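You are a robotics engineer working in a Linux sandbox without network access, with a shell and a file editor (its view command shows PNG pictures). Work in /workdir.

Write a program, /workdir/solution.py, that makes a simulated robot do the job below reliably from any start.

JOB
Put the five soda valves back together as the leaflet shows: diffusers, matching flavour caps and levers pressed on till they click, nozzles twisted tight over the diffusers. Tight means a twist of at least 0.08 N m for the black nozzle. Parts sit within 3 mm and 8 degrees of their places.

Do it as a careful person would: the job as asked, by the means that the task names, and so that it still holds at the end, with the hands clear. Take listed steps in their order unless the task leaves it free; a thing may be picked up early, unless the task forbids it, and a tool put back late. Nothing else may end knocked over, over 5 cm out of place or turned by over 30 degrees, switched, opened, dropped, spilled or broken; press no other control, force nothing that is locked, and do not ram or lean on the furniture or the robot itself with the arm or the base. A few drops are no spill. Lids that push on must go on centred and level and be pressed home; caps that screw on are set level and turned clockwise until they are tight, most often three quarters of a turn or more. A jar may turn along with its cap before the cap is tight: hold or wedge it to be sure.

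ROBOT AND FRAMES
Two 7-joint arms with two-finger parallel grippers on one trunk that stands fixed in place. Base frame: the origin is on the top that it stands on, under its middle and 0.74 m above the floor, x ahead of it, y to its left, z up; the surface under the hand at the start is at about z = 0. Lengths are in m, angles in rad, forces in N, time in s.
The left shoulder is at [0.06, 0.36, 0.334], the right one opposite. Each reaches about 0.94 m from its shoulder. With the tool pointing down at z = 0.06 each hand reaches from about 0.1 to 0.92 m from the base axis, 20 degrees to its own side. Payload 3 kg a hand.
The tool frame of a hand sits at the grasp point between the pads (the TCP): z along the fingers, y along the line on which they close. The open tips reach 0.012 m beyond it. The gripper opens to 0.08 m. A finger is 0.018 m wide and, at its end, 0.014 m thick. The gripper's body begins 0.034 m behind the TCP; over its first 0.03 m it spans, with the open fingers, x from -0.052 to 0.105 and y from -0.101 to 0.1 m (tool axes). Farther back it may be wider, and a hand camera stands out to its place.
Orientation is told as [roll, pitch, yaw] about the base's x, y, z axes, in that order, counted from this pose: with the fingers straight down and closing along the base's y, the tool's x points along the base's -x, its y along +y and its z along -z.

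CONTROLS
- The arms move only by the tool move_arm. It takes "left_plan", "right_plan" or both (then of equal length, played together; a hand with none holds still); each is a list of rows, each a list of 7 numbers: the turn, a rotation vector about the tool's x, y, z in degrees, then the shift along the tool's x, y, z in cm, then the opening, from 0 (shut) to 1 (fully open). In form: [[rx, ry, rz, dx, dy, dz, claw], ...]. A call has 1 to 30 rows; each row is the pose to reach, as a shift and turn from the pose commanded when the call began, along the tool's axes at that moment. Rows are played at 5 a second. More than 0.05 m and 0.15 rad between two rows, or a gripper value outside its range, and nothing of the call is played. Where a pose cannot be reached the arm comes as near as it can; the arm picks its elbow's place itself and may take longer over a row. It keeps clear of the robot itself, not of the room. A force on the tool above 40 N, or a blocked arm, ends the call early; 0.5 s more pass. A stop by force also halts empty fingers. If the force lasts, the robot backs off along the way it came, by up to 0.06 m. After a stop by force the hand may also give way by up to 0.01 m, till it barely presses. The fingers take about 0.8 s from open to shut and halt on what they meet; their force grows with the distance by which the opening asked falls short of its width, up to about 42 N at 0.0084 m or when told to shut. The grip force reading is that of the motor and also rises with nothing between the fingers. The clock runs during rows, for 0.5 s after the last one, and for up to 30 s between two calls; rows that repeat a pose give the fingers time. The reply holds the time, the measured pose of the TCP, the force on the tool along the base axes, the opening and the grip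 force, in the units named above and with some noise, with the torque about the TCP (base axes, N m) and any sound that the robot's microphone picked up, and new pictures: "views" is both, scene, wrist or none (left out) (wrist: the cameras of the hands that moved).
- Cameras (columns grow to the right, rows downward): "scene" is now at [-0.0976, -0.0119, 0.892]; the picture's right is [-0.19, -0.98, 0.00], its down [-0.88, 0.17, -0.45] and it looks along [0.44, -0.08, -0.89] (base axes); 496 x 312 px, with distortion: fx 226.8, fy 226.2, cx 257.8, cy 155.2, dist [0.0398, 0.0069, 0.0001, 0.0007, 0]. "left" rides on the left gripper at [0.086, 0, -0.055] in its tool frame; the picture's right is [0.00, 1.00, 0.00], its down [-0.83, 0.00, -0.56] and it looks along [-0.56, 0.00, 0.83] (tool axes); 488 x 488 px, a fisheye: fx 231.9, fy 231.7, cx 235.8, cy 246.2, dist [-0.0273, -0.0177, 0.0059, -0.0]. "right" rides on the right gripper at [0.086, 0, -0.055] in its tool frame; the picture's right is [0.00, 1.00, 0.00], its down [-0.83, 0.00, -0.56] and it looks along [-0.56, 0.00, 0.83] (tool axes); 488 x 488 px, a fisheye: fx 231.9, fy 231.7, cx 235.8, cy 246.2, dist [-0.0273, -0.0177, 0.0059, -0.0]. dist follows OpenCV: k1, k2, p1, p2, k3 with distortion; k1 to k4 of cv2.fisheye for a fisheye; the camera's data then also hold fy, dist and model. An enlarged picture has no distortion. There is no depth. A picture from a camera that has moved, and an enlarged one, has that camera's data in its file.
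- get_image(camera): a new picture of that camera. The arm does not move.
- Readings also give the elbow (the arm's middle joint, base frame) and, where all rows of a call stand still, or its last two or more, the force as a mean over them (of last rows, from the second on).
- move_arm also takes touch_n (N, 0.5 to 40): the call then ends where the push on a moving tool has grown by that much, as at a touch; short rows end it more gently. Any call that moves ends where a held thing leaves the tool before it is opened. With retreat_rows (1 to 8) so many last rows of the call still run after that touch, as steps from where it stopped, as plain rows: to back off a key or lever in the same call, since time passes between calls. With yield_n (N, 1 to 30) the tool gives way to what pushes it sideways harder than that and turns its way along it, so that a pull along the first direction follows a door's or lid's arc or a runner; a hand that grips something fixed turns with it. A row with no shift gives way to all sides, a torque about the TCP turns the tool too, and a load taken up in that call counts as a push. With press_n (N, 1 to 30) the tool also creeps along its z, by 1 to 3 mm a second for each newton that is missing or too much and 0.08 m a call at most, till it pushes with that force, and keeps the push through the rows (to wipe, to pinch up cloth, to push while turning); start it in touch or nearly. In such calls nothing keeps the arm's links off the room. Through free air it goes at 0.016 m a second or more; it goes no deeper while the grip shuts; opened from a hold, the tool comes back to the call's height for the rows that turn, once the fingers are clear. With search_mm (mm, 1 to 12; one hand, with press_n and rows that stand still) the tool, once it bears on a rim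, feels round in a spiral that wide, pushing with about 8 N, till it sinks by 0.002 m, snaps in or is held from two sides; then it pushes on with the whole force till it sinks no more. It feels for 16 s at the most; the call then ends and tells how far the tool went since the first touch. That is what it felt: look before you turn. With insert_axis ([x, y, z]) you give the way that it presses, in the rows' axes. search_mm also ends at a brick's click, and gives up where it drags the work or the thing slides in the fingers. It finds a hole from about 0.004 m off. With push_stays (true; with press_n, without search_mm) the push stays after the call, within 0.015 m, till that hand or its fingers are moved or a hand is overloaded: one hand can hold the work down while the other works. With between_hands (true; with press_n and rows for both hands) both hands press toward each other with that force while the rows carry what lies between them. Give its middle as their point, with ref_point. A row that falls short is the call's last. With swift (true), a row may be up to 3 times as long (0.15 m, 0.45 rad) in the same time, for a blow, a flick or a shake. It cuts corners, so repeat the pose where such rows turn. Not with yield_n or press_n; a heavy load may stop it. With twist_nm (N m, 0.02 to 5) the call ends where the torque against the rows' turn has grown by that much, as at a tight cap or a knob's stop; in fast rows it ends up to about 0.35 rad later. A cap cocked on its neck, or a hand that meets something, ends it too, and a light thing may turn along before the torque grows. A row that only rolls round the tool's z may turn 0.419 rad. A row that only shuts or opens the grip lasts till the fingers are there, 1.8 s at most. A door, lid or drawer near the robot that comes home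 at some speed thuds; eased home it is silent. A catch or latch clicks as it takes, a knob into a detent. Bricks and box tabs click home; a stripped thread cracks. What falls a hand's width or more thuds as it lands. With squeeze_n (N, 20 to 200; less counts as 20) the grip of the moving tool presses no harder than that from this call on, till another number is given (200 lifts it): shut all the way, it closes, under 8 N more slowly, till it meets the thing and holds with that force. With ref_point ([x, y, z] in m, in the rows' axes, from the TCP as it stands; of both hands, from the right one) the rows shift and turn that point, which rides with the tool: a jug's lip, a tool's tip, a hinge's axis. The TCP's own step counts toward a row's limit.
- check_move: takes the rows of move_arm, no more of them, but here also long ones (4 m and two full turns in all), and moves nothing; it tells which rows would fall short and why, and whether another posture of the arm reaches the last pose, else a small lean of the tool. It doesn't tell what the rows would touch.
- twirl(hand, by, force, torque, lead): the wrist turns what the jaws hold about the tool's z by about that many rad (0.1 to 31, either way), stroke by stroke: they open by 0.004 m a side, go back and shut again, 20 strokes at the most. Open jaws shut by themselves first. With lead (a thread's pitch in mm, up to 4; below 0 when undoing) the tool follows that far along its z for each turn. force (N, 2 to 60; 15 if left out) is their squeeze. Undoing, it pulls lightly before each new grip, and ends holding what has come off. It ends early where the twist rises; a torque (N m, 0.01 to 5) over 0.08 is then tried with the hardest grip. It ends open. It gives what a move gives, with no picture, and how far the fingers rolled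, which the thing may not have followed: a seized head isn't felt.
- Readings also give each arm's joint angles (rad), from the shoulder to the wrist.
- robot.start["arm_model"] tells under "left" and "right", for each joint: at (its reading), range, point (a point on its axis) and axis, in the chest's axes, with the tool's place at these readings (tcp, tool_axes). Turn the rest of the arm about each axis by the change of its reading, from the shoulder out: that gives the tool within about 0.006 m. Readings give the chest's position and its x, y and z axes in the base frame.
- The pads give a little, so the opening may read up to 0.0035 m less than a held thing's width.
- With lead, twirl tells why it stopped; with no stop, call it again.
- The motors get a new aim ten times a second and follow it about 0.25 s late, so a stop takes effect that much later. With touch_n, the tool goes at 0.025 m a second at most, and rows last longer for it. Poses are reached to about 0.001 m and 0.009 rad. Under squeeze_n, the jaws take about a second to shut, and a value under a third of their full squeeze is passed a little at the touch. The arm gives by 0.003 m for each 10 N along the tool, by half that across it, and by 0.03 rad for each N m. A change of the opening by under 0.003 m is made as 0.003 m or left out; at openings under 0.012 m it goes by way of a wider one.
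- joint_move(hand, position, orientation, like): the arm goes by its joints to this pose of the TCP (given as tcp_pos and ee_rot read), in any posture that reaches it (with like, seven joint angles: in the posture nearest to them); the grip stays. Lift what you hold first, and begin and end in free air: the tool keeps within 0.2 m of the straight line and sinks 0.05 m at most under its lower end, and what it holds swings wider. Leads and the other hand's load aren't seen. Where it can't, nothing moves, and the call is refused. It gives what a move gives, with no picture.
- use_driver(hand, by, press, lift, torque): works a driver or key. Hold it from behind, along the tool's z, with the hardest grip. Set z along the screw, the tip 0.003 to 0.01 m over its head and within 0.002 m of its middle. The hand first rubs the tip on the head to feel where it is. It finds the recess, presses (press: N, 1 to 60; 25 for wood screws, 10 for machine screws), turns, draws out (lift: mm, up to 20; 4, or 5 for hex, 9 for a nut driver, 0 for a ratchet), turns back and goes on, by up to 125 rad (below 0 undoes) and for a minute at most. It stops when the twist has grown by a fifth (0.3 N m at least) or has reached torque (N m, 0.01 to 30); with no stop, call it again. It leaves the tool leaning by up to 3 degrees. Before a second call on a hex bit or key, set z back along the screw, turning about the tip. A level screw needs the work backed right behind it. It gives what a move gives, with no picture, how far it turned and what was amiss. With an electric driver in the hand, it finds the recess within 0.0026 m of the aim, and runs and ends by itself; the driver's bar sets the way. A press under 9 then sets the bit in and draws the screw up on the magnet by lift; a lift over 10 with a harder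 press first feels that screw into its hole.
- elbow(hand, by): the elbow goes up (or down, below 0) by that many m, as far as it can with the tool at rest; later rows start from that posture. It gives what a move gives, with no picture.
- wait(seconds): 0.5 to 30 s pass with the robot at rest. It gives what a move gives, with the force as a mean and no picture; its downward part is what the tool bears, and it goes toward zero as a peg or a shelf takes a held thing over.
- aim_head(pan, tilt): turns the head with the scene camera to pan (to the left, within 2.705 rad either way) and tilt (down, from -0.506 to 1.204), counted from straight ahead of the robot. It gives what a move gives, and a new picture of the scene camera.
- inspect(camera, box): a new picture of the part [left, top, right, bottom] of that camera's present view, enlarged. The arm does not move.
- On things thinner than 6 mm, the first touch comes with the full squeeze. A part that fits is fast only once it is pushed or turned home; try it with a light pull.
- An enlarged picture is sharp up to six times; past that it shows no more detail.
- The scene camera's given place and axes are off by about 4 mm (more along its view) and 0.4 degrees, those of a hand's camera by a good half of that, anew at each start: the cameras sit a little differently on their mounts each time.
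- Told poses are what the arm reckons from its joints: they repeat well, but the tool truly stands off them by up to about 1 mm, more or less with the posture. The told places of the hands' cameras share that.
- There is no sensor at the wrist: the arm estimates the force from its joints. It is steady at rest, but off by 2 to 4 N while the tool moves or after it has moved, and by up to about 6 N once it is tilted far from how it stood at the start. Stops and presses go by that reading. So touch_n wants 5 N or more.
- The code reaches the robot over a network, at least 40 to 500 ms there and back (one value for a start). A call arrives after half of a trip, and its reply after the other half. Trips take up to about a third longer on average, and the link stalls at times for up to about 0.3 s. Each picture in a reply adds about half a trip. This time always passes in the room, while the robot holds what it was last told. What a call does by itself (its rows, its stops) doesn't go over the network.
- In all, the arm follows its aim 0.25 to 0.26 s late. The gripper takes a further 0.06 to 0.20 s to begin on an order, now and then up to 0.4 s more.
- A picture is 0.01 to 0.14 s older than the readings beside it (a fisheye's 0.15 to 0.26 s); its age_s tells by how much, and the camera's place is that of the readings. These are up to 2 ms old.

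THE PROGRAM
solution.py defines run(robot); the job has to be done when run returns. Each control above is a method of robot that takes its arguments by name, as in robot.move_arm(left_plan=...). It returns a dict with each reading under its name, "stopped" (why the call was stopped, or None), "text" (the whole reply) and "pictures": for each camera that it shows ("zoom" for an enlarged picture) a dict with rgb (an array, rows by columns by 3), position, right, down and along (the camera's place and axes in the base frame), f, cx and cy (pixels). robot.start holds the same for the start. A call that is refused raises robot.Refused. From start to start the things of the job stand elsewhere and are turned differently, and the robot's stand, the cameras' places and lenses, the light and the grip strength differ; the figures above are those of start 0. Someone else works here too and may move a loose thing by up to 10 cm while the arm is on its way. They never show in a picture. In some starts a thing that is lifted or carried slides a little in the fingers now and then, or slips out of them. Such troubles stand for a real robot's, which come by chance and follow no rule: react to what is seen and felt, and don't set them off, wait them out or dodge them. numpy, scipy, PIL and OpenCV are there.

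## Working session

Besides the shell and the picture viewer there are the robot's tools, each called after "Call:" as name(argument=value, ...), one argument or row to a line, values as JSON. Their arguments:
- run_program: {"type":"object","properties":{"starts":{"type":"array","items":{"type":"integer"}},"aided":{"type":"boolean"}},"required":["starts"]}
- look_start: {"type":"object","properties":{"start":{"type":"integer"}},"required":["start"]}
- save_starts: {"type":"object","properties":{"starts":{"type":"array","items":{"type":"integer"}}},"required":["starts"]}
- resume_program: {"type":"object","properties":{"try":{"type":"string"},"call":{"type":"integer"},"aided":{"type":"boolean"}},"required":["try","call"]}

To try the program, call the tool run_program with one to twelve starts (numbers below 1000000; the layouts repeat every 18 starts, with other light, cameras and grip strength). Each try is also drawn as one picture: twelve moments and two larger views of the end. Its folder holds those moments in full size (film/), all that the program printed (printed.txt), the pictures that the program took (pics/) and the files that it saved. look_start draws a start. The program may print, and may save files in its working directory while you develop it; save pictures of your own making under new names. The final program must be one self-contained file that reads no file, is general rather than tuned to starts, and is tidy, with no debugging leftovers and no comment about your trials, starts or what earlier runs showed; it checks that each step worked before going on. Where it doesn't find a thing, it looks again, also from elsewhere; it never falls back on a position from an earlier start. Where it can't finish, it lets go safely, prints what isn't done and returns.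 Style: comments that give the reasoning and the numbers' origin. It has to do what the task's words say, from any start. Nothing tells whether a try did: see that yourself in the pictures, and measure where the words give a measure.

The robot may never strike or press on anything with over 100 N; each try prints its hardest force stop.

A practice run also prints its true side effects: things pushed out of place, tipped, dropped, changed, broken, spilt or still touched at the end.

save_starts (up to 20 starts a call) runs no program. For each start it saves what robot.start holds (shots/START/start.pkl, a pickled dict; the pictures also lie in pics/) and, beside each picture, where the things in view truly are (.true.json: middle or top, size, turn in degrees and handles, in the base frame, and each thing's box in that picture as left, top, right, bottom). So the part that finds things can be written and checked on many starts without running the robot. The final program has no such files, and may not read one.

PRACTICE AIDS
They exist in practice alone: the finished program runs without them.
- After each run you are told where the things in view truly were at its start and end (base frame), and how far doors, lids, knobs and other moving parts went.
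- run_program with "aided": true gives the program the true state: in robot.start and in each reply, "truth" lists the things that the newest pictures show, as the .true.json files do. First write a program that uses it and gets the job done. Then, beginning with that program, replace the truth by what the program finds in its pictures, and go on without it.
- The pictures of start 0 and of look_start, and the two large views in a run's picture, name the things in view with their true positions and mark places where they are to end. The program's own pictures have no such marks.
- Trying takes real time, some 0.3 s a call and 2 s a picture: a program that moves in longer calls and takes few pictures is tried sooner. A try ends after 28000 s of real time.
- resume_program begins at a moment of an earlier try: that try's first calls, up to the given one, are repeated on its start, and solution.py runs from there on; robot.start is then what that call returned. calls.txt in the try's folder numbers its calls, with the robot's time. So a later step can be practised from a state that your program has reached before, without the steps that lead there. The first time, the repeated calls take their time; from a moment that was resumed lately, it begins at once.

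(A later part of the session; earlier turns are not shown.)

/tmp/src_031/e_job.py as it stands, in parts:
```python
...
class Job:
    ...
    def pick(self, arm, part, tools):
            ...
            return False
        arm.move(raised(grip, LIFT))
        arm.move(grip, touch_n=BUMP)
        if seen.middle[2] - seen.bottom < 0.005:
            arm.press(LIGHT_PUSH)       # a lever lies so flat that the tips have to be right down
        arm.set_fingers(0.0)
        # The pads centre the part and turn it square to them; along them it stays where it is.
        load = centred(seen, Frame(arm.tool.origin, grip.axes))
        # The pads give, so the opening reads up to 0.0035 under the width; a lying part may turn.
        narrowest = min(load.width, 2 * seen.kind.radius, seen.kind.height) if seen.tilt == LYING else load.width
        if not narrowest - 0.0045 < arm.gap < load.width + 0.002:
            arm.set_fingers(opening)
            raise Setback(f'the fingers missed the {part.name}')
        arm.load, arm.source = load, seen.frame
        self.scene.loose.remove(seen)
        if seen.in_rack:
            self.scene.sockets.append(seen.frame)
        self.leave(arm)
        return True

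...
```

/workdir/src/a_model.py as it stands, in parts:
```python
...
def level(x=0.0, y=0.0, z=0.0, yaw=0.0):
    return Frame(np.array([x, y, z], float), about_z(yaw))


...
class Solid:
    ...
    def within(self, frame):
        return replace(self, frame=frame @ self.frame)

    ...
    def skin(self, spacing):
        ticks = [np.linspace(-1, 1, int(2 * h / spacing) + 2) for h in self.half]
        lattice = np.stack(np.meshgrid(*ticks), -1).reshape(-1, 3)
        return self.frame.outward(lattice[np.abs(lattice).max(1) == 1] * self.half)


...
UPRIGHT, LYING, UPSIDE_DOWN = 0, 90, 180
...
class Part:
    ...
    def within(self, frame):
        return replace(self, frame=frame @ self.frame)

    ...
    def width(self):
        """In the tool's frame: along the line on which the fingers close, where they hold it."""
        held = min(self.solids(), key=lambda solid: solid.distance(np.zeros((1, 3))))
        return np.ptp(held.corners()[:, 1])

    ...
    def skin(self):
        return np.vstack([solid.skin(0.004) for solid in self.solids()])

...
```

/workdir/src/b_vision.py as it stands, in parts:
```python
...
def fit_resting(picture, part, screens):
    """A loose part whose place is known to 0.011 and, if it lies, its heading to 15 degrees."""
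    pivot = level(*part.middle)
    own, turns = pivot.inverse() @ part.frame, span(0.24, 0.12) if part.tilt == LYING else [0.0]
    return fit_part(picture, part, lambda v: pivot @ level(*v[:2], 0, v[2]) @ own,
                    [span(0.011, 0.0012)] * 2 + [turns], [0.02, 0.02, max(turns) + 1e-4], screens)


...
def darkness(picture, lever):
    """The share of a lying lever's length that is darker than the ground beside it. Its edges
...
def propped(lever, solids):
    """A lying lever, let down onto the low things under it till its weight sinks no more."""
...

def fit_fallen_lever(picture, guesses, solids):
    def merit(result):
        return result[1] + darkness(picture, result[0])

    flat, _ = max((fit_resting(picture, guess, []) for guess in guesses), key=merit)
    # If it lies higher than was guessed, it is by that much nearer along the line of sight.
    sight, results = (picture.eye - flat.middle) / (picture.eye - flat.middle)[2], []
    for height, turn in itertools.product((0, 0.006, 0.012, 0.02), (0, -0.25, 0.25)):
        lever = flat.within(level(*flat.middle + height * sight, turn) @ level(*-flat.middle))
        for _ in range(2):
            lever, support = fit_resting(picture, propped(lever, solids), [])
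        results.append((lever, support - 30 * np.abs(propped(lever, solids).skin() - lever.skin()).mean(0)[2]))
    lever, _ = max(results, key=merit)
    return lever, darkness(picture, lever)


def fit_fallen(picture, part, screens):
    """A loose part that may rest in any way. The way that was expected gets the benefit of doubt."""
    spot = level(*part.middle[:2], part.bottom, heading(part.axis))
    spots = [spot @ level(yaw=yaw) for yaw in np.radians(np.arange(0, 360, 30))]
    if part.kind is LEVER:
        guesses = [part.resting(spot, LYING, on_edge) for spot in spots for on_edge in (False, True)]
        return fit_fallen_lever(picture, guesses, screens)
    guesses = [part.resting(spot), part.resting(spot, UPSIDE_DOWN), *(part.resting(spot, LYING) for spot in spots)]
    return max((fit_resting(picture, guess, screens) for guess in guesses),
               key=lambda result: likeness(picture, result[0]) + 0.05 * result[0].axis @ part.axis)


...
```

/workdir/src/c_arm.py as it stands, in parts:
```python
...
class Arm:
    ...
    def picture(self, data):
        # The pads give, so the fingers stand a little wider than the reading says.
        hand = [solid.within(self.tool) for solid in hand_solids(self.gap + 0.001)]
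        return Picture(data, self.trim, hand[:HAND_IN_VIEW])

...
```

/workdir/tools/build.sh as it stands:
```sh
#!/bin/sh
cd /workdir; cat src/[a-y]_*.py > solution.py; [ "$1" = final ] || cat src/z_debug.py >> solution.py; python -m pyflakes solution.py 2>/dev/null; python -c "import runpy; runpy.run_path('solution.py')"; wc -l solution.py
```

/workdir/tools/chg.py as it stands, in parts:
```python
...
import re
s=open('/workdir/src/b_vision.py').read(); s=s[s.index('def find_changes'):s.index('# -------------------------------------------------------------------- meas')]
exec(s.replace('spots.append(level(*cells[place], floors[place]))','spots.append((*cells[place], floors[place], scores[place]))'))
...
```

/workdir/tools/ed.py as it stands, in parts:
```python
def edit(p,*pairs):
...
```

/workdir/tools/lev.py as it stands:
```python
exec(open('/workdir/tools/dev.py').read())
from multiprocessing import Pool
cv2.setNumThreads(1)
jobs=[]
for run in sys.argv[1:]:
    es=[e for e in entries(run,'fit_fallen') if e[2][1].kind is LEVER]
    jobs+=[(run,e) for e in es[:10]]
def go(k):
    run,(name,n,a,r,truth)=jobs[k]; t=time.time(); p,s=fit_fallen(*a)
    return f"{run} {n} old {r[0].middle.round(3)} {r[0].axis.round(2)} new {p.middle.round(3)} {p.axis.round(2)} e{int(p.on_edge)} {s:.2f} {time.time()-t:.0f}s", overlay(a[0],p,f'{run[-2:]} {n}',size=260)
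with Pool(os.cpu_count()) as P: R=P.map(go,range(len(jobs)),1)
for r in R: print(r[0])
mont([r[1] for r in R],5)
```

View /tmp/a.png

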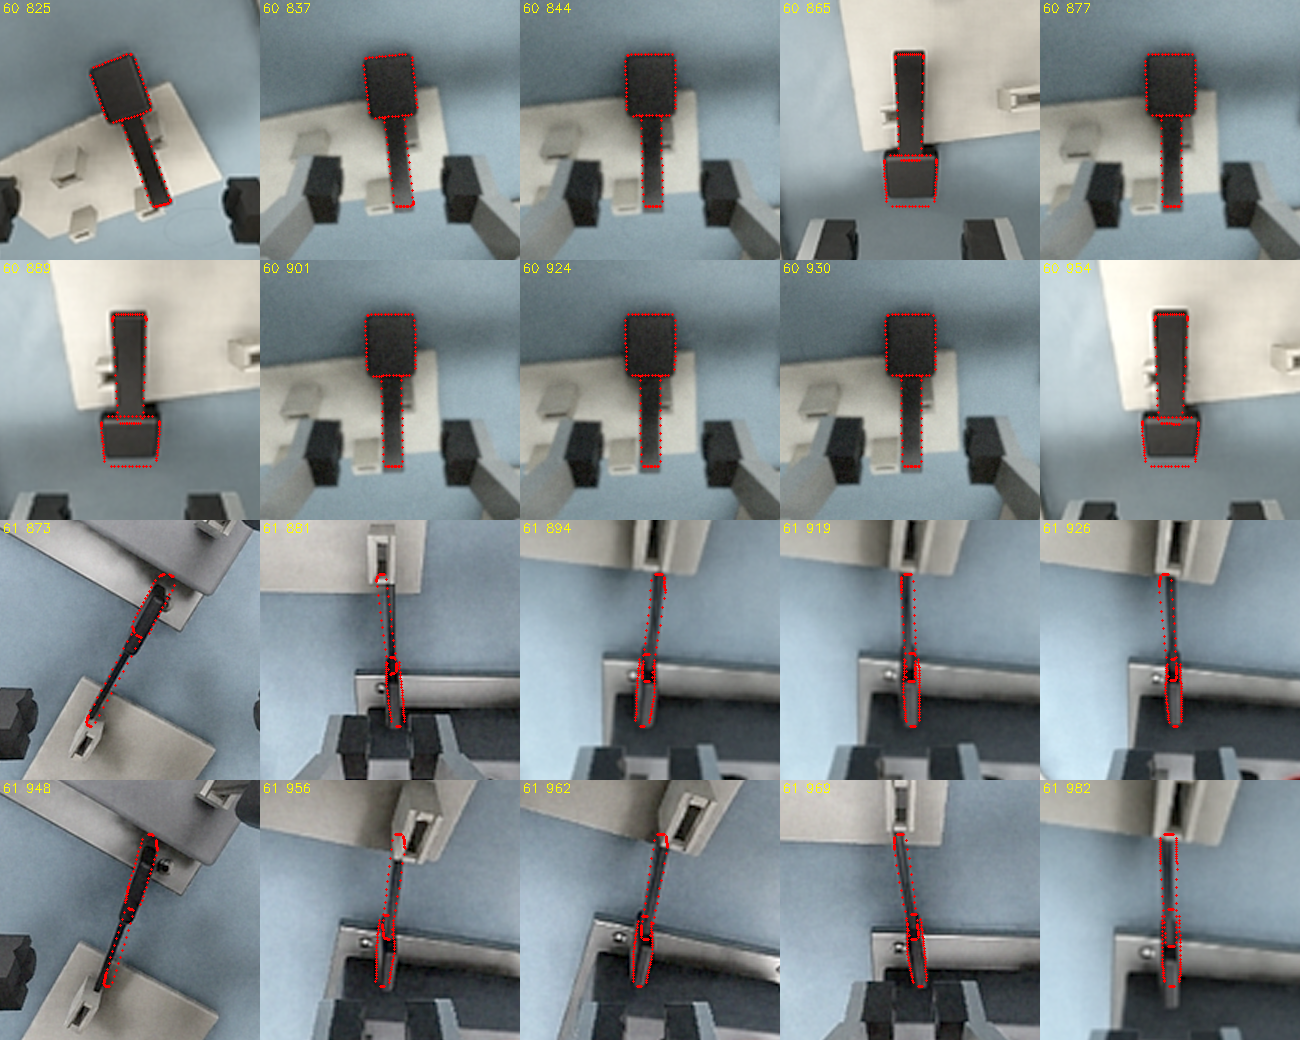

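```bash
cd /workdir; cd tools && python3 - <<'E'
from ed import edit
edit('b_vision.py',
('def fit_fallen_lever(','def fit_fallen('),
'''def fit_fallen_lever(picture, guesses, solids):
    def merit(result):
        return result[1] + darkness(picture, result[0])

    flat, _ = max((fit_resting(picture, guess, []) for guess in guesses), key=merit)
    # If it lies higher than was guessed, it is by that much nearer along the line of sight.
    sight, results = picture.eye - flat.middle, []
    for height in (0, 0.004, 0.008, 0.013, 0.02):
        lever = propped(flat.within(level(*height * sight / sight[2])), solids)
        for _ in range(2):
            seen, support = fit_resting(picture, lever, [])
            lever = propped(seen, solids)
        # A fit that leaves it in the air or inside something loses 0.03 for each mm of that.
        results.append((seen, support - 30 * np.abs(lever.skin() - seen.skin())[:, 2].mean()))
    seen, _ = max(results, key=merit)
    return seen, darkness(picture, seen)


''')
edit('e_job.py',
'''        # The pads give, so the opening reads up to 0.0035 under the width; a lying part may turn.
        narrowest = min(load.width, 2 * seen.kind.radius, seen.kind.height) if seen.tilt == LYING else load.width
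        if not narrowest - 0.0045 < arm.gap < load.width + 0.002:
''','''        # The pads give, so the opening reads up to 0.0035 under the width.
        narrowest, widest = load.width - 0.0045, load.width + 0.002
        if seen.tilt == LYING:      # it may turn between the pads, or they may meet it a little farther along
            narrowest, widest = min(load.width, 2 * seen.kind.radius, seen.kind.height) - 0.0045, widest + 0.002
        if not narrowest < arm.gap < widest:
''')
E
cd ..; sed -i 's/es\[:10\]/es[:int(os.environ.get("N",10))]/' tools/lev.py; grep -l "fit_fallen black lever" runs/02[89]*/trace.txt runs/03*/trace.txt | cut -d/ -f2 | tr '\n' ' ' > /tmp/levruns; cat /tmp/levruns; echo; N=2 OMP_NUM_THREADS=1 python tools/lev.py $(cat /tmp/levruns)
```

```text
028_start34 029_start39 029_start44 029_start45 029_start46 029_start49 030_start50 030_start51 030_start52 030_start55 030_start57 031_start59 031_start60 031_start61 031_start62 031_start63 031_start64 
028_start34 788 old [ 0.355 -0.282  0.004] [-0.93 -0.38  0.  ] new [ 0.355 -0.281  0.004] [-0.92 -0.38  0.  ] e0 1.00 14s
028_start34 793 old [ 0.356 -0.281  0.004] [-0.93 -0.38  0.  ] new [ 0.356 -0.281  0.004] [-0.92 -0.38 -0.  ] e0 1.00 12s
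029_start39 846 old [ 0.316 -0.351  0.004] [-0.38  0.92  0.  ] new [ 0.315 -0.351  0.004] [-0.37  0.93  0.  ] e0 1.00 13s
029_start39 857 old [ 0.315 -0.349  0.004] [-0.38  0.93  0.  ] new [ 0.315 -0.349  0.004] [-0.37  0.93  0.  ] e0 1.00 9s
029_start44 857 old [ 0.366 -0.379  0.004] [-0.02  1.    0.  ] new [ 0.364 -0.376  0.004] [-0.03  1.    0.  ] e0 1.00 14s
029_start44 888 old [0.583 0.143 0.004] [-1.   -0.03  0.  ] new [0.592 0.122 0.014] [0.11 0.99 0.  ] e1 0.71 10s
029_start45 799 old [ 0.322 -0.371  0.004] [-0.11  0.99  0.  ] new [ 0.32  -0.371  0.004] [-0.11  0.99  0.  ] e0 1.00 14s
029_start46 833 old [ 0.332 -0.214  0.004] [-0.38  0.93  0.  ] new [ 0.331 -0.215  0.004] [-0.38  0.92  0.  ] e0 1.00 13s
029_start46 908 old [ 0.603 -0.144  0.004] [-1.   -0.01  0.  ] new [ 0.609 -0.133  0.004] [ 0.01 -1.    0.  ] e0 0.43 10s
029_start49 991 old [ 0.352 -0.286  0.004] [-0.24  0.97  0.  ] new [ 0.351 -0.286  0.004] [-0.26  0.97  0.  ] e0 1.00 14s
029_start49 1056 old [ 0.351 -0.286  0.004] [-0.25  0.97  0.  ] new [ 0.352 -0.289  0.004] [-0.25  0.97  0.  ] e0 0.95 9s
030_start50 916 old [ 0.336 -0.58   0.004] [-0.97 -0.24  0.  ] new [ 0.334 -0.579  0.01 ] [-0.89 -0.21 -0.41] e0 1.00 13s
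030_start50 924 old [ 0.333 -0.579  0.004] [-0.97 -0.24  0.  ] new [ 0.332 -0.58   0.01 ] [-0.89 -0.22 -0.41] e0 1.00 9s
030_start51 778 old [ 0.4   -0.392  0.004] [-0.99 -0.12  0.  ] new [ 0.397 -0.394  0.01 ] [-0.99 -0.12  0.  ] e0 1.00 17s
030_start51 815 old [ 0.402 -0.393  0.004] [-0.99 -0.11  0.  ] new [ 0.397 -0.394  0.01 ] [-0.99 -0.12 -0.  ] e0 1.00 11s
030_start52 881 old [ 0.577 -0.246  0.014] [ 0.01 -1.    0.  ] new [ 0.576 -0.246  0.014] [ 0.04 -1.    0.  ] e1 1.00 15s
030_start52 918 old [ 0.464 -0.536  0.004] [-0.35  0.94  0.  ] new [ 0.464 -0.537  0.004] [-0.35  0.94  0.  ] e0 1.00 14s
030_start55 749 old [ 0.337 -0.438  0.004] [-0.86  0.5   0.  ] new [ 0.337 -0.438  0.004] [-0.86  0.5   0.  ] e0 1.00 10s
030_start55 782 old [0.439 0.23  0.004] [-1.    0.01  0.  ] new [0.439 0.23  0.004] [-1.    0.01  0.  ] e0 1.00 9s
030_start57 765 old [ 0.406 -0.47   0.004] [-0.98  0.22  0.  ] new [ 0.406 -0.47   0.004] [-0.98  0.2   0.  ] e0 1.00 14s
030_start57 858 old [ 0.556 -0.14   0.004] [0.23 0.97 0.  ] new [ 0.549 -0.129  0.004] [-0.18 -0.98  0.  ] e0 0.71 11s
031_start59 754 old [ 0.413 -0.445  0.02 ] [-0.92 -0.39  0.  ] new [ 0.413 -0.445  0.02 ] [-0.93 -0.38  0.  ] e1 0.90 16s
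031_start59 791 old [ 0.416 -0.447  0.02 ] [-0.93 -0.37  0.  ] new [ 0.415 -0.447  0.02 ] [-0.92 -0.38  0.  ] e1 1.00 16s
031_start60 825 old [ 0.404 -0.308  0.004] [-0.97  0.23  0.  ] new [ 0.394 -0.305  0.012] [-0.86  0.11 -0.5 ] e0 1.00 15s
031_start60 837 old [ 0.396 -0.305  0.004] [-0.99  0.13  0.  ] new [ 0.393 -0.305  0.011] [-0.88  0.1  -0.47] e0 1.00 11s
031_start61 873 old [ 0.421 -0.222  0.014] [-0.01  1.    0.  ] new [ 0.418 -0.217  0.022] [-0.03  0.99 -0.14] e1 1.00 11s
031_start61 881 old [ 0.416 -0.211  0.014] [-0.13  0.99  0.  ] new [ 0.418 -0.22   0.019] [-0.02  0.99  0.1 ] e1 0.95 16s
031_start62 740 old [ 0.39  -0.234  0.004] [-0.66  0.75  0.  ] new [ 0.39  -0.237  0.01 ] [-0.63  0.78  0.  ] e0 1.00 16s
031_start62 752 old [ 0.391 -0.241  0.004] [-0.65  0.76  0.  ] new [ 0.39  -0.239  0.01 ] [-0.64  0.77  0.  ] e0 1.00 12s
031_start63 1152 old [ 0.291 -0.34   0.004] [ 0.98 -0.2   0.  ] new [ 0.291 -0.34   0.004] [ 0.98 -0.2   0.  ] e0 1.00 15s
031_start64 777 old [ 0.334 -0.227  0.004] [0.98 0.21 0.  ] new [ 0.333 -0.228  0.004] [0.98 0.19 0.  ] e0 1.00 16s
031_start64 784 old [ 0.333 -0.227  0.004] [0.98 0.2  0.  ] new [ 0.337 -0.227  0.004] [0.98 0.19 0.  ] e0 1.00 14s
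```

View /tmp/a.png

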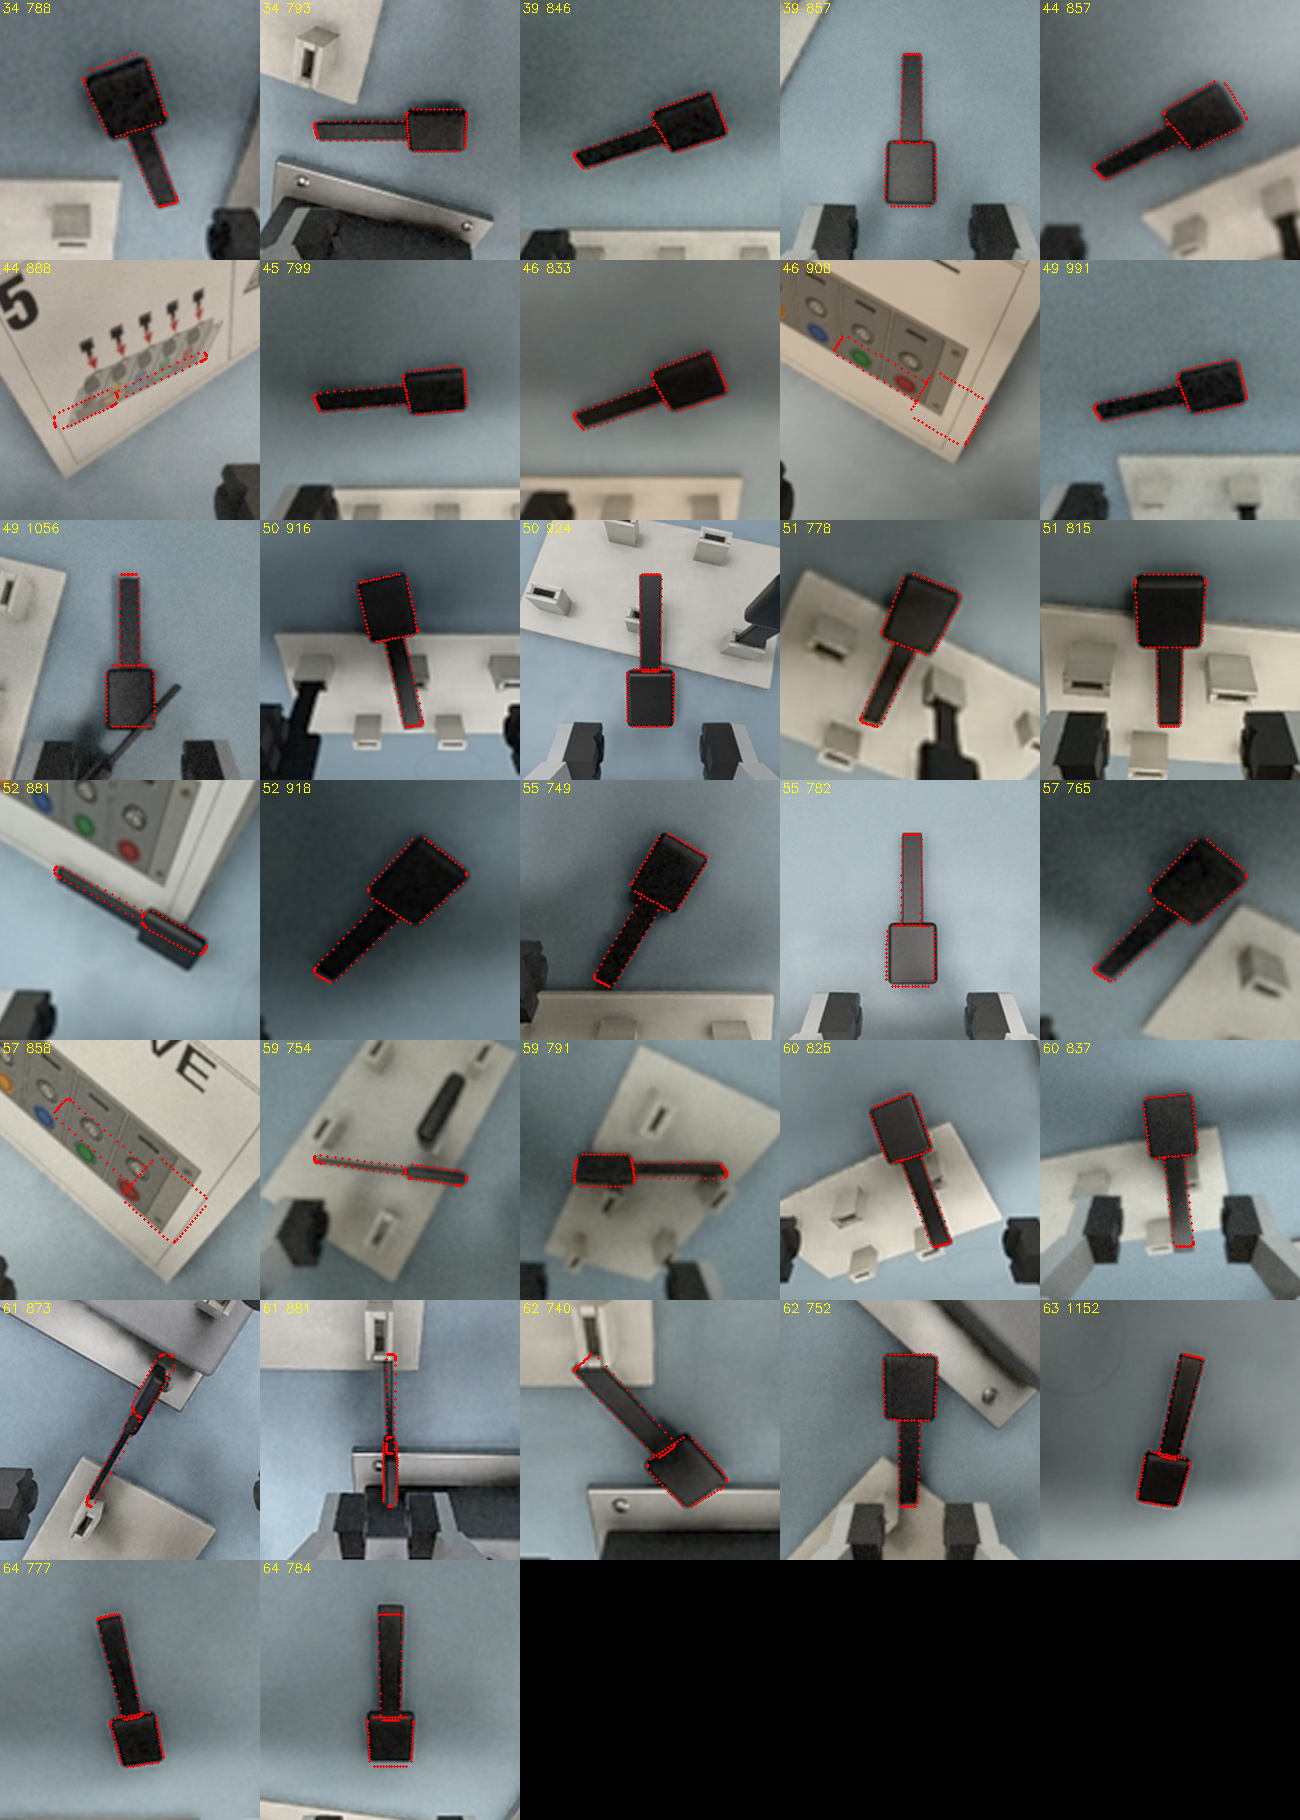

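```bash
cd /workdir; tools/build.sh
```

```text
2079 solution.py
```

Call:
run_program(
  starts=[74,79,84,86,87,88,72,73,75],
  aided=true,
)

```text
start 74: the program ran to its end; ended at 1350 s after 756 calls; force stops 0; side effects: none; picture: runs/032_start74/film.png
truly, at the start (base frame, m): white diffuser middle [0.507, 0.411, 0.011], turned 57.0 degrees; white diffuser middle [0.222, 0.484, 0.011], turned -46.0 degrees; white diffuser middle [0.562, 0.479, 0.011], turned -135.0 degrees; black nozzle middle [0.525, 0.563, 0.022], turned 44.0 degrees; black nozzle middle [0.445, 0.321, 0.022], turned 105.0 degrees; black nozzle middle [0.166, 0.217, 0.022], turned -142.0 degrees; black nozzle middle [0.382, 0.402, 0.022], turned -19.0 degrees; black nozzle middle [0.416, 0.254, 0.022], turned 29.0 degrees; brown flavour cap middle [0.435, -0.044, 0.009], turned 72.0 degrees; orange flavour cap middle [0.413, -0.349, 0.009], turned -40.0 degrees; blue flavour cap middle [0.125, -0.219, 0.009], turned -131.0 degrees; green flavour cap middle [0.287, -0.234, 0.009], turned -19.0 degrees; red flavour cap middle [0.444, 0.056, 0.009], turned 17.0 degrees; cup lever middle [0.375, -0.155, 0.05], turned -90.0 degrees; cup lever middle [0.375, -0.215, 0.05], turned -90.0 degrees; cup lever middle [0.375, -0.275, 0.05], turned -90.0 degrees
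truly, at the end (base frame, m): white diffuser middle [0.315, 0.12, 0.067], turned 68.0 degrees; white diffuser middle [0.315, 0.188, 0.067], turned -130.0 degrees; white diffuser middle [0.315, 0.256, 0.067], turned 151.0 degrees; black nozzle middle [0.315, -0.016, 0.072], turned -127.0 degrees; black nozzle middle [0.315, 0.12, 0.072], turned -119.0 degrees; black nozzle middle [0.315, 0.052, 0.072], turned 94.0 degrees; black nozzle middle [0.315, 0.188, 0.072], turned 73.0 degrees; black nozzle middle [0.315, 0.256, 0.072], turned 161.0 degrees; brown flavour cap middle [0.263, 0.256, 0.059], turned 49.0 degrees; orange flavour cap middle [0.263, 0.188, 0.059], turned -121.0 degrees; blue flavour cap middle [0.263, 0.12, 0.059], turned 30.0 degrees; green flavour cap middle [0.263, 0.052, 0.059], turned -30.0 degrees; red flavour cap middle [0.263, -0.016, 0.059], turned -163.0 degrees; cup lever middle [0.367, 0.052, 0.094], turned -90.0 degrees; cup lever middle [0.367, 0.188, 0.094], turned -90.0 degrees; cup lever middle [0.367, -0.016, 0.094], turned -90.0 degrees
calls 756 clock 1349.7 real 1139

start 79: the program ran to its end; ended at 1891 s after 1006 calls; force stops 0; side effects: none; picture: runs/032_start79/film.png
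truly, at the start (base frame, m): white diffuser middle [0.251, -0.016, 0.011], turned 3.0 degrees; white diffuser middle [0.455, 0.333, 0.011], turned 75.0 degrees; white diffuser middle [0.27, 0.115, 0.011], turned 149.0 degrees; white diffuser middle [0.183, 0.333, 0.011], turned 33.0 degrees; white diffuser middle [0.506, 0.113, 0.011], turned 7.0 degrees; black nozzle middle [0.378, 0.43, 0.022], turned -35.0 degrees; black nozzle middle [0.267, 0.379, 0.022], turned 120.0 degrees; black nozzle middle [0.163, 0.155, 0.022], turned -26.0 degrees; black nozzle middle [0.518, 0.36, 0.022], turned -65.0 degrees; black nozzle middle [0.259, 0.254, 0.022], turned -47.0 degrees; brown flavour cap middle [0.206, -0.277, 0.009], turned 138.0 degrees; orange flavour cap middle [0.266, -0.192, 0.009], turned 125.0 degrees; blue flavour cap middle [0.476, -0.163, 0.009], turned 55.0 degrees; green flavour cap middle [0.546, -0.34, 0.009], turned -22.0 degrees; red flavour cap middle [0.281, -0.293, 0.009], turned 6.0 degrees; cup lever middle [0.425, -0.305, 0.05], turned -90.0 degrees
truly, at the end (base frame, m): white diffuser middle [0.365, 0.106, 0.067], turned 74.0 degrees; white diffuser middle [0.365, -0.166, 0.067], turned -55.0 degrees; white diffuser middle [0.365, 0.038, 0.067], turned 27.0 degrees; black nozzle middle [0.365, -0.166, 0.072], turned 128.0 degrees; black nozzle middle [0.365, -0.098, 0.072], turned -95.0 degrees; black nozzle middle [0.365, -0.03, 0.072], turned 120.0 degrees; black nozzle middle [0.365, 0.106, 0.072], turned 86.0 degrees; black nozzle middle [0.365, 0.038, 0.072], turned -40.0 degrees; brown flavour cap middle [0.313, 0.106, 0.059], turned -16.0 degrees; orange flavour cap middle [0.313, 0.038, 0.059], turned 125.0 degrees;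 blue flavour cap middle [0.313, -0.03, 0.059], turned -104.0 degrees; green flavour cap middle [0.313, -0.098, 0.059], turned 148.0 degrees; red flavour cap middle [0.313, -0.166, 0.059], turned -15.0 degrees; cup lever middle [0.417, 0.106, 0.094], turned -90.0 degrees; cup lever middle [0.417, 0.038, 0.094], turned -90.0 degrees; cup lever middle [0.417, -0.098, 0.094], turned -90.0 degrees
Looking again: the right arm does not get there
Looking again: the black nozzle slipped out of the fingers
Looking again: the black nozzle is not where it was
Looking again: the black nozzle slipped out of the fingers
Looking again: the black nozzle is not where it was
calls 997 clock 1891.3 real 2012

start 84: the program ran to its end; ended at 1581 s after 958 calls; force stops 0; side effects: none; picture: runs/032_start84/film.png
truly, at the start (base frame, m): white diffuser middle [0.544, 0.048, 0.011], turned 13.0 degrees; white diffuser middle [0.411, 0.08, 0.011], turned 124.0 degrees; white diffuser middle [0.223, 0.004, 0.011], turned -87.0 degrees; white diffuser middle [0.56, 0.297, 0.011], turned 69.0 degrees; white diffuser middle [0.244, 0.245, 0.011], turned 159.0 degrees; black nozzle middle [0.342, 0.208, 0.022], turned -92.0 degrees; black nozzle middle [0.198, -0.056, 0.022], turned -92.0 degrees; black nozzle middle [0.269, -0.057, 0.022], turned 25.0 degrees; black nozzle middle [0.457, 0.217, 0.022], turned -1.0 degrees; black nozzle middle [0.651, 0.14, 0.022], turned 8.0 degrees; brown flavour cap middle [0.3, -0.455, 0.009], turned -92.0 degrees; orange flavour cap middle [0.2, -0.195, 0.009], turned -133.0 degrees; blue flavour cap middle [0.274, -0.312, 0.009], turned -175.0 degrees; green flavour cap middle [0.144, -0.436, 0.009], turned 107.0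 degrees; red flavour cap middle [0.496, -0.573, 0.009], turned 130.0 degrees; cup lever middle [0.425, -0.405, 0.05], turned -90.0 degrees
truly, at the end (base frame, m): white diffuser middle [0.365, -0.198, 0.067], turned -78.0 degrees; white diffuser middle [0.365, -0.13, 0.067], turned -147.0 degrees; white diffuser middle [0.365, -0.266, 0.067], turned -76.0 degrees; white diffuser middle [0.365, 0.006, 0.067], turned 69.0 degrees; white diffuser middle [0.365, -0.062, 0.067], turned 150.0 degrees; black nozzle middle [0.365, 0.006, 0.072], turned 122.0 degrees; black nozzle middle [0.365, -0.062, 0.072], turned 32.0 degrees; black nozzle middle [0.365, -0.198, 0.072], turned 147.0 degrees; black nozzle middle [0.365, -0.266, 0.072], turned 153.0 degrees; black nozzle middle [0.365, -0.13, 0.072], turned 114.0 degrees; brown flavour cap middle [0.313, 0.006, 0.059], turned 72.0 degrees; orange flavour cap middle [0.313, -0.062, 0.059], turned 35.0 degrees; blue flavour cap middle [0.313, -0.13, 0.059], turned 173.0 degrees; red flavour cap middle [0.313, -0.266, 0.059], turned -126.0 degrees; cup lever middle [0.425, -0.405, 0.05], turned -90.0 degrees; cup lever middle [0.425, -0.465, 0.05], turned -90.0 degrees
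Looking again: the green cap is not where it was
Looking again: the black nozzle has slid to the very tips of the fingers
Looking again: no cap is in view and in reach
Looking again: no cap is in view and in reach
Looking again: no cap is in view and in reach
Looking again: no cap is in view and in reach
Looking again: no cap is in view and in reach
Looking again: no cap is in view and in reach
Looking again: no cap is in view and in reach
Looking again: no cap is in view and in reach
Looking again: no cap is in view and in reach
Looking again: no cap is in view and in reach
Looking again: no cap is in view and in reach
Giving up: no cap is in view and in reach
Not done: the cap of the green valve.
Not done: the lever of the red valve.
Not done: the lever of the green valve.
Not done: the lever of the blue valve.
Not done: the lever of the orange valve.
Not done: the lever of the brown valve.
calls 958 clock 1580.8 real 1447

start 86: the program ran to its end; ended at 1443 s after 896 calls; force stops 1, the hardest at 40 N; side effects: none; picture: runs/032_start86/film.png
truly, at the start (base frame, m): white diffuser middle [0.14, 0.042, 0.011], turned -130.0 degrees; white diffuser middle [0.222, 0.254, 0.011], turned 137.0 degrees; white diffuser middle [0.177, -0.186, 0.011], turned -93.0 degrees; white diffuser middle [0.444, 0.184, 0.011], turned 93.0 degrees; white diffuser middle [0.482, -0.001, 0.011], turned -30.0 degrees; black nozzle middle [0.247, 0.144, 0.022], turned -15.0 degrees; black nozzle middle [0.17, -0.024, 0.022], turned 42.0 degrees; black nozzle middle [0.364, 0.08, 0.022], turned -22.0 degrees; black nozzle middle [0.448, 0.091, 0.022], turned 90.0 degrees; black nozzle middle [0.241, -0.011, 0.022], turned 0.0 degrees; brown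 flavour cap middle [0.411, -0.44, 0.009], turned 109.0 degrees; orange flavour cap middle [0.206, -0.329, 0.009], turned 26.0 degrees; blue flavour cap middle [0.551, -0.562, 0.009], turned 43.0 degrees; green flavour cap middle [0.249, -0.67, 0.009], turned -32.0 degrees; red flavour cap middle [0.449, -0.278, 0.009], turned 95.0 degrees; cup lever middle [0.375, -0.505, 0.05], turned -90.0 degrees
truly, at the end (base frame, m): white diffuser middle [0.315, -0.366, 0.067], turned 42.0 degrees; black nozzle middle [0.315, -0.094, 0.072], turned -163.0 degrees; black nozzle middle [0.315, -0.298, 0.072], turned 145.0 degrees; black nozzle middle [0.315, -0.23, 0.072], turned 129.0 degrees; black nozzle middle [0.315, -0.366, 0.072], turned -97.0 degrees; black nozzle middle [0.315, -0.162, 0.072], turned -159.0 degrees; brown flavour cap middle [0.263, -0.094, 0.059], turned -177.0 degrees; orange flavour cap middle [0.263, -0.162, 0.059], turned -162.0 degrees; blue flavour cap middle [0.263, -0.23, 0.059], turned 3.0 degrees; green flavour cap middle [0.263, -0.298, 0.059], turned -32.0 degrees; red flavour cap middle [0.263, -0.366, 0.059], turned 98.0 degrees; cup lever middle [0.367, -0.094, 0.094], turned -90.0 degrees; cup lever middle [0.367, -0.162, 0.094], turned -90.0 degrees; cup lever middle [0.367, -0.366, 0.094], turned -90.0 degrees; cup lever middle [0.367, -0.23, 0.094], turned -90.0 degrees; cup lever middle [0.367, -0.298, 0.094], turned -90.0 degrees
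Looking again: the white diffuser does not go on
Looking again: the white diffuser is not on its seat
calls 894 clock 1442.6 real 1390

start 87: the program ran to its end; ended at 1307 s after 789 calls; force stops 0; side effects: none; picture: runs/032_start87/film.png
truly, at the start (base frame, m): white diffuser middle [0.322, 0.294, 0.011], turned -69.0 degrees; white diffuser middle [0.52, 0.079, 0.011], turned -146.0 degrees; white diffuser middle [0.184, 0.38, 0.011], turned 42.0 degrees; white diffuser middle [0.411, 0.435, 0.011], turned -112.0 degrees; white diffuser middle [0.179, 0.045, 0.011], turned 152.0 degrees; black nozzle middle [0.136, 0.158, 0.022], turned 25.0 degrees; black nozzle middle [0.575, 0.292, 0.022], turned 20.0 degrees; black nozzle middle [0.233, 0.227, 0.022], turned -8.0 degrees; black nozzle middle [0.488, 0.189, 0.022], turned 125.0 degrees; black nozzle middle [0.486, 0.291, 0.022], turned 16.0 degrees; brown flavour cap middle [0.49, -0.202, 0.009], turned -12.0 degrees; orange flavour cap middle [0.494, 0.015, 0.009], turned -152.0 degrees; blue flavour cap middle [0.562, -0.414, 0.009], turned 117.0 degrees; green flavour cap middle [0.499, -0.463, 0.009], turned -129.0 degrees; red flavour cap middle [0.3, -0.3, 0.009], turned -126.0 degrees; cup lever middle [0.425, -0.305, 0.05], turned -90.0 degrees
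truly, at the end (base frame, m): white diffuser middle [0.365, -0.166, 0.067], turned -69.0 degrees; black nozzle middle [0.365, -0.098, 0.072], turned 47.0 degrees; black nozzle middle [0.365, -0.03, 0.072], turned -175.0 degrees; black nozzle middle [0.365, 0.038, 0.072], turned 112.0 degrees; black nozzle middle [0.365, 0.106, 0.072], turned -84.0 degrees; black nozzle middle [0.365, -0.166, 0.072], turned -94.0 degrees; brown flavour cap middle [0.313, 0.106, 0.059], turned 154.0 degrees; orange flavour cap middle [0.313, 0.038, 0.059], turned 17.0 degrees; blue flavour cap middle [0.313, -0.03, 0.059], turned -12.0 degrees; green flavour cap middle [0.313, -0.098, 0.059], turned 101.0 degrees; red flavour cap middle [0.313, -0.166, 0.059], turned -141.0 degrees; cup lever middle [0.417, 0.038, 0.094], turned -90.0 degrees; cup lever middle [0.417, -0.166, 0.094], turned -90.0 degrees; cup lever middle [0.417, 0.106, 0.094], turned -90.0 degrees; cup lever middle [0.417, -0.098, 0.094], turned -90.0 degrees; cup lever middle [0.417, -0.03, 0.094], turned -90.0 degrees
Looking again: the fingers missed the brown cap
calls 789 clock 1306.9 real 1218

start 88: the program ran to its end; ended at 1179 s after 774 calls; force stops 0; side effects: none; picture: runs/032_start88/film.png
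truly, at the start (base frame, m): white diffuser middle [0.312, 0.472, 0.011], turned 157.0 degrees; white diffuser middle [0.256, 0.068, 0.011], turned 123.0 degrees; white diffuser middle [0.363, 0.42, 0.011], turned 25.0 degrees; white diffuser middle [0.512, 0.044, 0.011], turned -158.0 degrees; black nozzle middle [0.428, 0.275, 0.022], turned -57.0 degrees; black nozzle middle [0.293, 0.295, 0.022], turned 93.0 degrees; black nozzle middle [0.47, 0.183, 0.022], turned -39.0 degrees; black nozzle middle [0.269, 0.414, 0.022], turned 179.0 degrees; black nozzle middle [0.173, 0.222, 0.022], turned -66.0 degrees; brown flavour cap middle [0.479, -0.149, 0.009], turned -41.0 degrees; orange flavour cap middle [0.542, -0.291, 0.009], turned 117.0 degrees; blue flavour cap middle [0.559, -0.352, 0.009], turned 167.0 degrees; green flavour cap middle [0.161, -0.132, 0.009], turned -98.0 degrees; red flavour cap middle [0.462, -0.031, 0.009], turned 147.0 degrees; cup lever middle [0.425, -0.305, 0.05], turned -90.0 degrees; cup lever middle [0.425, -0.365, 0.05], turned -90.0 degrees
truly, at the end (base frame, m): white diffuser middle [0.365, -0.098, 0.067], turned 156.0 degrees; white diffuser middle [0.365, 0.038, 0.067], turned -153.0 degrees; white diffuser middle [0.365, -0.166, 0.067], turned -139.0 degrees; black nozzle middle [0.365, -0.166, 0.072], turned 174.0 degrees; black nozzle middle [0.365, 0.106, 0.072], turned -28.0 degrees; black nozzle middle [0.365, -0.03, 0.072], turned 162.0 degrees; black nozzle middle [0.365, 0.038, 0.072], turned -1.0 degrees; black nozzle middle [0.365, -0.098, 0.072], turned 80.0 degrees; brown flavour cap middle [0.313, 0.106, 0.059], turned 124.0 degrees; orange flavour cap middle [0.313, 0.038, 0.059], turned -64.0 degrees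; blue flavour cap middle [0.313, -0.03, 0.059], turned -32.0 degrees; green flavour cap middle [0.313, -0.098, 0.059], turned -99.0 degrees; red flavour cap middle [0.313, -0.166, 0.059], turned -32.0 degrees; cup lever middle [0.417, 0.106, 0.094], turned -90.0 degrees; cup lever middle [0.417, 0.038, 0.094], turned -90.0 degrees; cup lever middle [0.417, -0.03, 0.094], turned -90.0 degrees
calls 774 clock 1178.6 real 1118

start 72: the program ran to its end; ended at 1411 s after 863 calls; force stops 0; side effects: none; picture: runs/032_start72/film.png
truly, at the start (base frame, m): white diffuser middle [0.347, 0.097, 0.011], turned -175.0 degrees; white diffuser middle [0.278, -0.042, 0.011], turned -128.0 degrees; white diffuser middle [0.594, 0.296, 0.011], turned 70.0 degrees; white diffuser middle [0.493, -0.027, 0.011], turned 111.0 degrees; white diffuser middle [0.472, 0.039, 0.011], turned -174.0 degrees; black nozzle middle [0.39, 0.275, 0.022], turned -32.0 degrees; black nozzle middle [0.264, 0.014, 0.022], turned -69.0 degrees; black nozzle middle [0.321, 0.166, 0.022], turned -40.0 degrees; black nozzle middle [0.17, 0.027, 0.022], turned 72.0 degrees; black nozzle middle [0.484, -0.176, 0.022], turned 136.0 degrees; brown flavour cap middle [0.272, -0.472, 0.009], turned -142.0 degrees; orange flavour cap middle [0.512, -0.323, 0.009], turned 150.0 degrees; blue flavour cap middle [0.342, -0.353, 0.009], turned -178.0 degrees; green flavour cap middle [0.247, -0.219, 0.009], turned 23.0 degrees; red flavour cap middle [0.365, -0.476, 0.009], turned 130.0 degrees; cup lever middle [0.425, -0.405, 0.05], turned -90.0 degrees
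truly, at the end (base frame, m): white diffuser middle [0.365, -0.062, 0.067], turned 112.0 degrees; black nozzle middle [0.365, -0.266, 0.072], turned 169.0 degrees; black nozzle middle [0.365, 0.006, 0.072], turned 82.0 degrees; black nozzle middle [0.365, -0.13, 0.072], turned -173.0 degrees; black nozzle middle [0.365, -0.062, 0.072], turned -121.0 degrees; black nozzle middle [0.365, -0.198, 0.072], turned -101.0 degrees; brown flavour cap middle [0.313, 0.006, 0.059], turned 39.0 degrees; orange flavour cap middle [0.313, -0.062, 0.059], turned 128.0 degrees; blue flavour cap middle [0.313, -0.13, 0.059], turned 80.0 degrees; green flavour cap middle [0.313, -0.198, 0.059], turned 13.0 degrees; red flavour cap middle [0.313, -0.266, 0.059], turned -71.0 degrees; cup lever middle [0.417, -0.198, 0.094], turned -90.0 degrees; cup lever middle [0.417, -0.13, 0.094], turned -90.0 degrees; cup lever middle [0.417, -0.062, 0.094], turned -90.0 degrees; cup lever middle [0.417, 0.006, 0.094], turned -90.0 degrees; cup lever middle [0.417, -0.266, 0.094], turned -90.0 degrees
Looking again: the black nozzle slipped out of the fingers
calls 863 clock 1410.4 real 1437

start 73: the program ran to its end; ended at 1357 s after 845 calls; force stops 0; side effects: none; picture: runs/032_start73/film.png
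truly, at the start (base frame, m): white diffuser middle [0.568, 0.264, 0.011], turned 174.0 degrees; white diffuser middle [0.188, 0.229, 0.011], turned -90.0 degrees; white diffuser middle [0.5, -0.108, 0.011], turned 43.0 degrees; white diffuser middle [0.558, 0.137, 0.011], turned 57.0 degrees; white diffuser middle [0.278, -0.017, 0.011], turned 146.0 degrees; black nozzle middle [0.507, 0.207, 0.022], turned 32.0 degrees; black nozzle middle [0.273, 0.314, 0.022], turned -63.0 degrees; black nozzle middle [0.392, 0.092, 0.022], turned 75.0 degrees; black nozzle middle [0.609, 0.331, 0.022], turned -108.0 degrees; black nozzle middle [0.137, -0.05, 0.022], turned 38.0 degrees; brown flavour cap middle [0.495, -0.171, 0.009], turned 147.0 degrees; orange flavour cap middle [0.328, -0.452, 0.009], turned -121.0 degrees; blue flavour cap middle [0.271, -0.452, 0.009], turned 57.0 degrees; green flavour cap middle [0.14, -0.149, 0.009], turned -121.0 degrees; red flavour cap middle [0.249, -0.174, 0.009], turned -77.0 degrees; cup lever middle [0.425, -0.405, 0.05], turned -90.0 degrees
truly, at the end (base frame, m): white diffuser middle [0.365, -0.198, 0.067], turned 148.0 degrees; black nozzle middle [0.365, -0.266, 0.072], turned -117.0 degrees; black nozzle middle [0.365, -0.198, 0.072], turned -133.0 degrees; black nozzle middle [0.365, -0.062, 0.072], turned -73.0 degrees; black nozzle middle [0.365, 0.006, 0.072], turned 105.0 degrees; black nozzle middle [0.365, -0.13, 0.072], turned -132.0 degrees; brown flavour cap middle [0.313, 0.006, 0.059], turned 141.0 degrees; orange flavour cap middle [0.313, -0.062, 0.059], turned 49.0 degrees; blue flavour cap middle [0.313, -0.13, 0.059], turned -138.0 degrees; green flavour cap middle [0.313, -0.198, 0.059],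 turned -143.0 degrees; red flavour cap middle [0.313, -0.266, 0.059], turned -62.0 degrees; cup lever middle [0.417, -0.062, 0.094], turned -90.0 degrees; cup lever middle [0.417, -0.13, 0.094], turned -90.0 degrees; cup lever middle [0.417, -0.266, 0.094], turned -90.0 degrees; cup lever middle [0.417, -0.198, 0.094], turned -90.0 degrees; cup lever middle [0.417, 0.006, 0.094], turned -90.0 degrees
Looking again: stopped in row 5 (right hand): the held thing left the tool; the commanded pose is now the measured one
Looking again: the black nozzle slipped out of the fingers
Looking again: stopped in row 5 (right hand): the held thing left the tool; the commanded pose is now the measured one
Looking again: the black nozzle is not where it was
calls 845 clock 1356.7 real 1479

start 75: the program ran to its end; ended at 1410 s after 771 calls; force stops 0; side effects: none; picture: runs/032_start75/film.png
truly, at the start (base frame, m): white diffuser middle [0.09, 0.22, 0.011], turned -11.0 degrees; white diffuser middle [0.442, 0.333, 0.011], turned 175.0 degrees; white diffuser middle [0.241, 0.093, 0.011], turned 118.0 degrees; white diffuser middle [0.206, 0.153, 0.011], turned 30.0 degrees; white diffuser middle [0.235, 0.246, 0.011], turned 46.0 degrees; black nozzle middle [0.314, 0.224, 0.022], turned -159.0 degrees; black nozzle middle [0.401, 0.194, 0.022], turned 144.0 degrees; black nozzle middle [0.448, 0.282, 0.022], turned -2.0 degrees; black nozzle middle [0.472, -0.024, 0.022], turned -30.0 degrees; black nozzle middle [0.221, 0.386, 0.022], turned -161.0 degrees; brown flavour cap middle [0.653, -0.269, 0.009], turned -95.0 degrees; orange flavour cap middle [0.328, -0.313, 0.009], turned -18.0 degrees; blue flavour cap middle [0.521, -0.263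, 0.009], turned 27.0 degrees; green flavour cap middle [0.383, -0.402, 0.009], turned -33.0 degrees; red flavour cap middle [0.313, -0.242, 0.009], turned 56.0 degrees; cup lever middle [0.425, -0.305, 0.05], turned -90.0 degrees
truly, at the end (base frame, m): white diffuser middle [0.365, -0.166, 0.067], turned -105.0 degrees; black nozzle middle [0.365, -0.166, 0.072], turned 96.0 degrees; black nozzle middle [0.365, -0.03, 0.072], turned 10.0 degrees; black nozzle middle [0.365, 0.106, 0.072], turned -171.0 degrees; black nozzle middle [0.365, -0.098, 0.072], turned -149.0 degrees; black nozzle middle [0.365, 0.038, 0.072], turned 40.0 degrees; brown flavour cap middle [0.313, 0.106, 0.059], turned -180.0 degrees; orange flavour cap middle [0.313, 0.038, 0.059], turned 22.0 degrees; blue flavour cap middle [0.313, -0.03, 0.059], turned 177.0 degrees; green flavour cap middle [0.313, -0.098, 0.059], turned -53.0 degrees; red flavour cap middle [0.313, -0.166, 0.059], turned 161.0 degrees; cup lever middle [0.417, 0.038, 0.094], turned -90.0 degrees; cup lever middle [0.417, -0.166, 0.094], turned -90.0 degrees; cup lever middle [0.417, 0.106, 0.094], turned -90.0 degrees; cup lever middle [0.417, -0.098, 0.094], turned -90.0 degrees; cup lever middle [0.417, -0.03, 0.094], turned -90.0 degrees
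Looking again: the right arm does not get there
calls 771 clock 1410.1 real 1265
```

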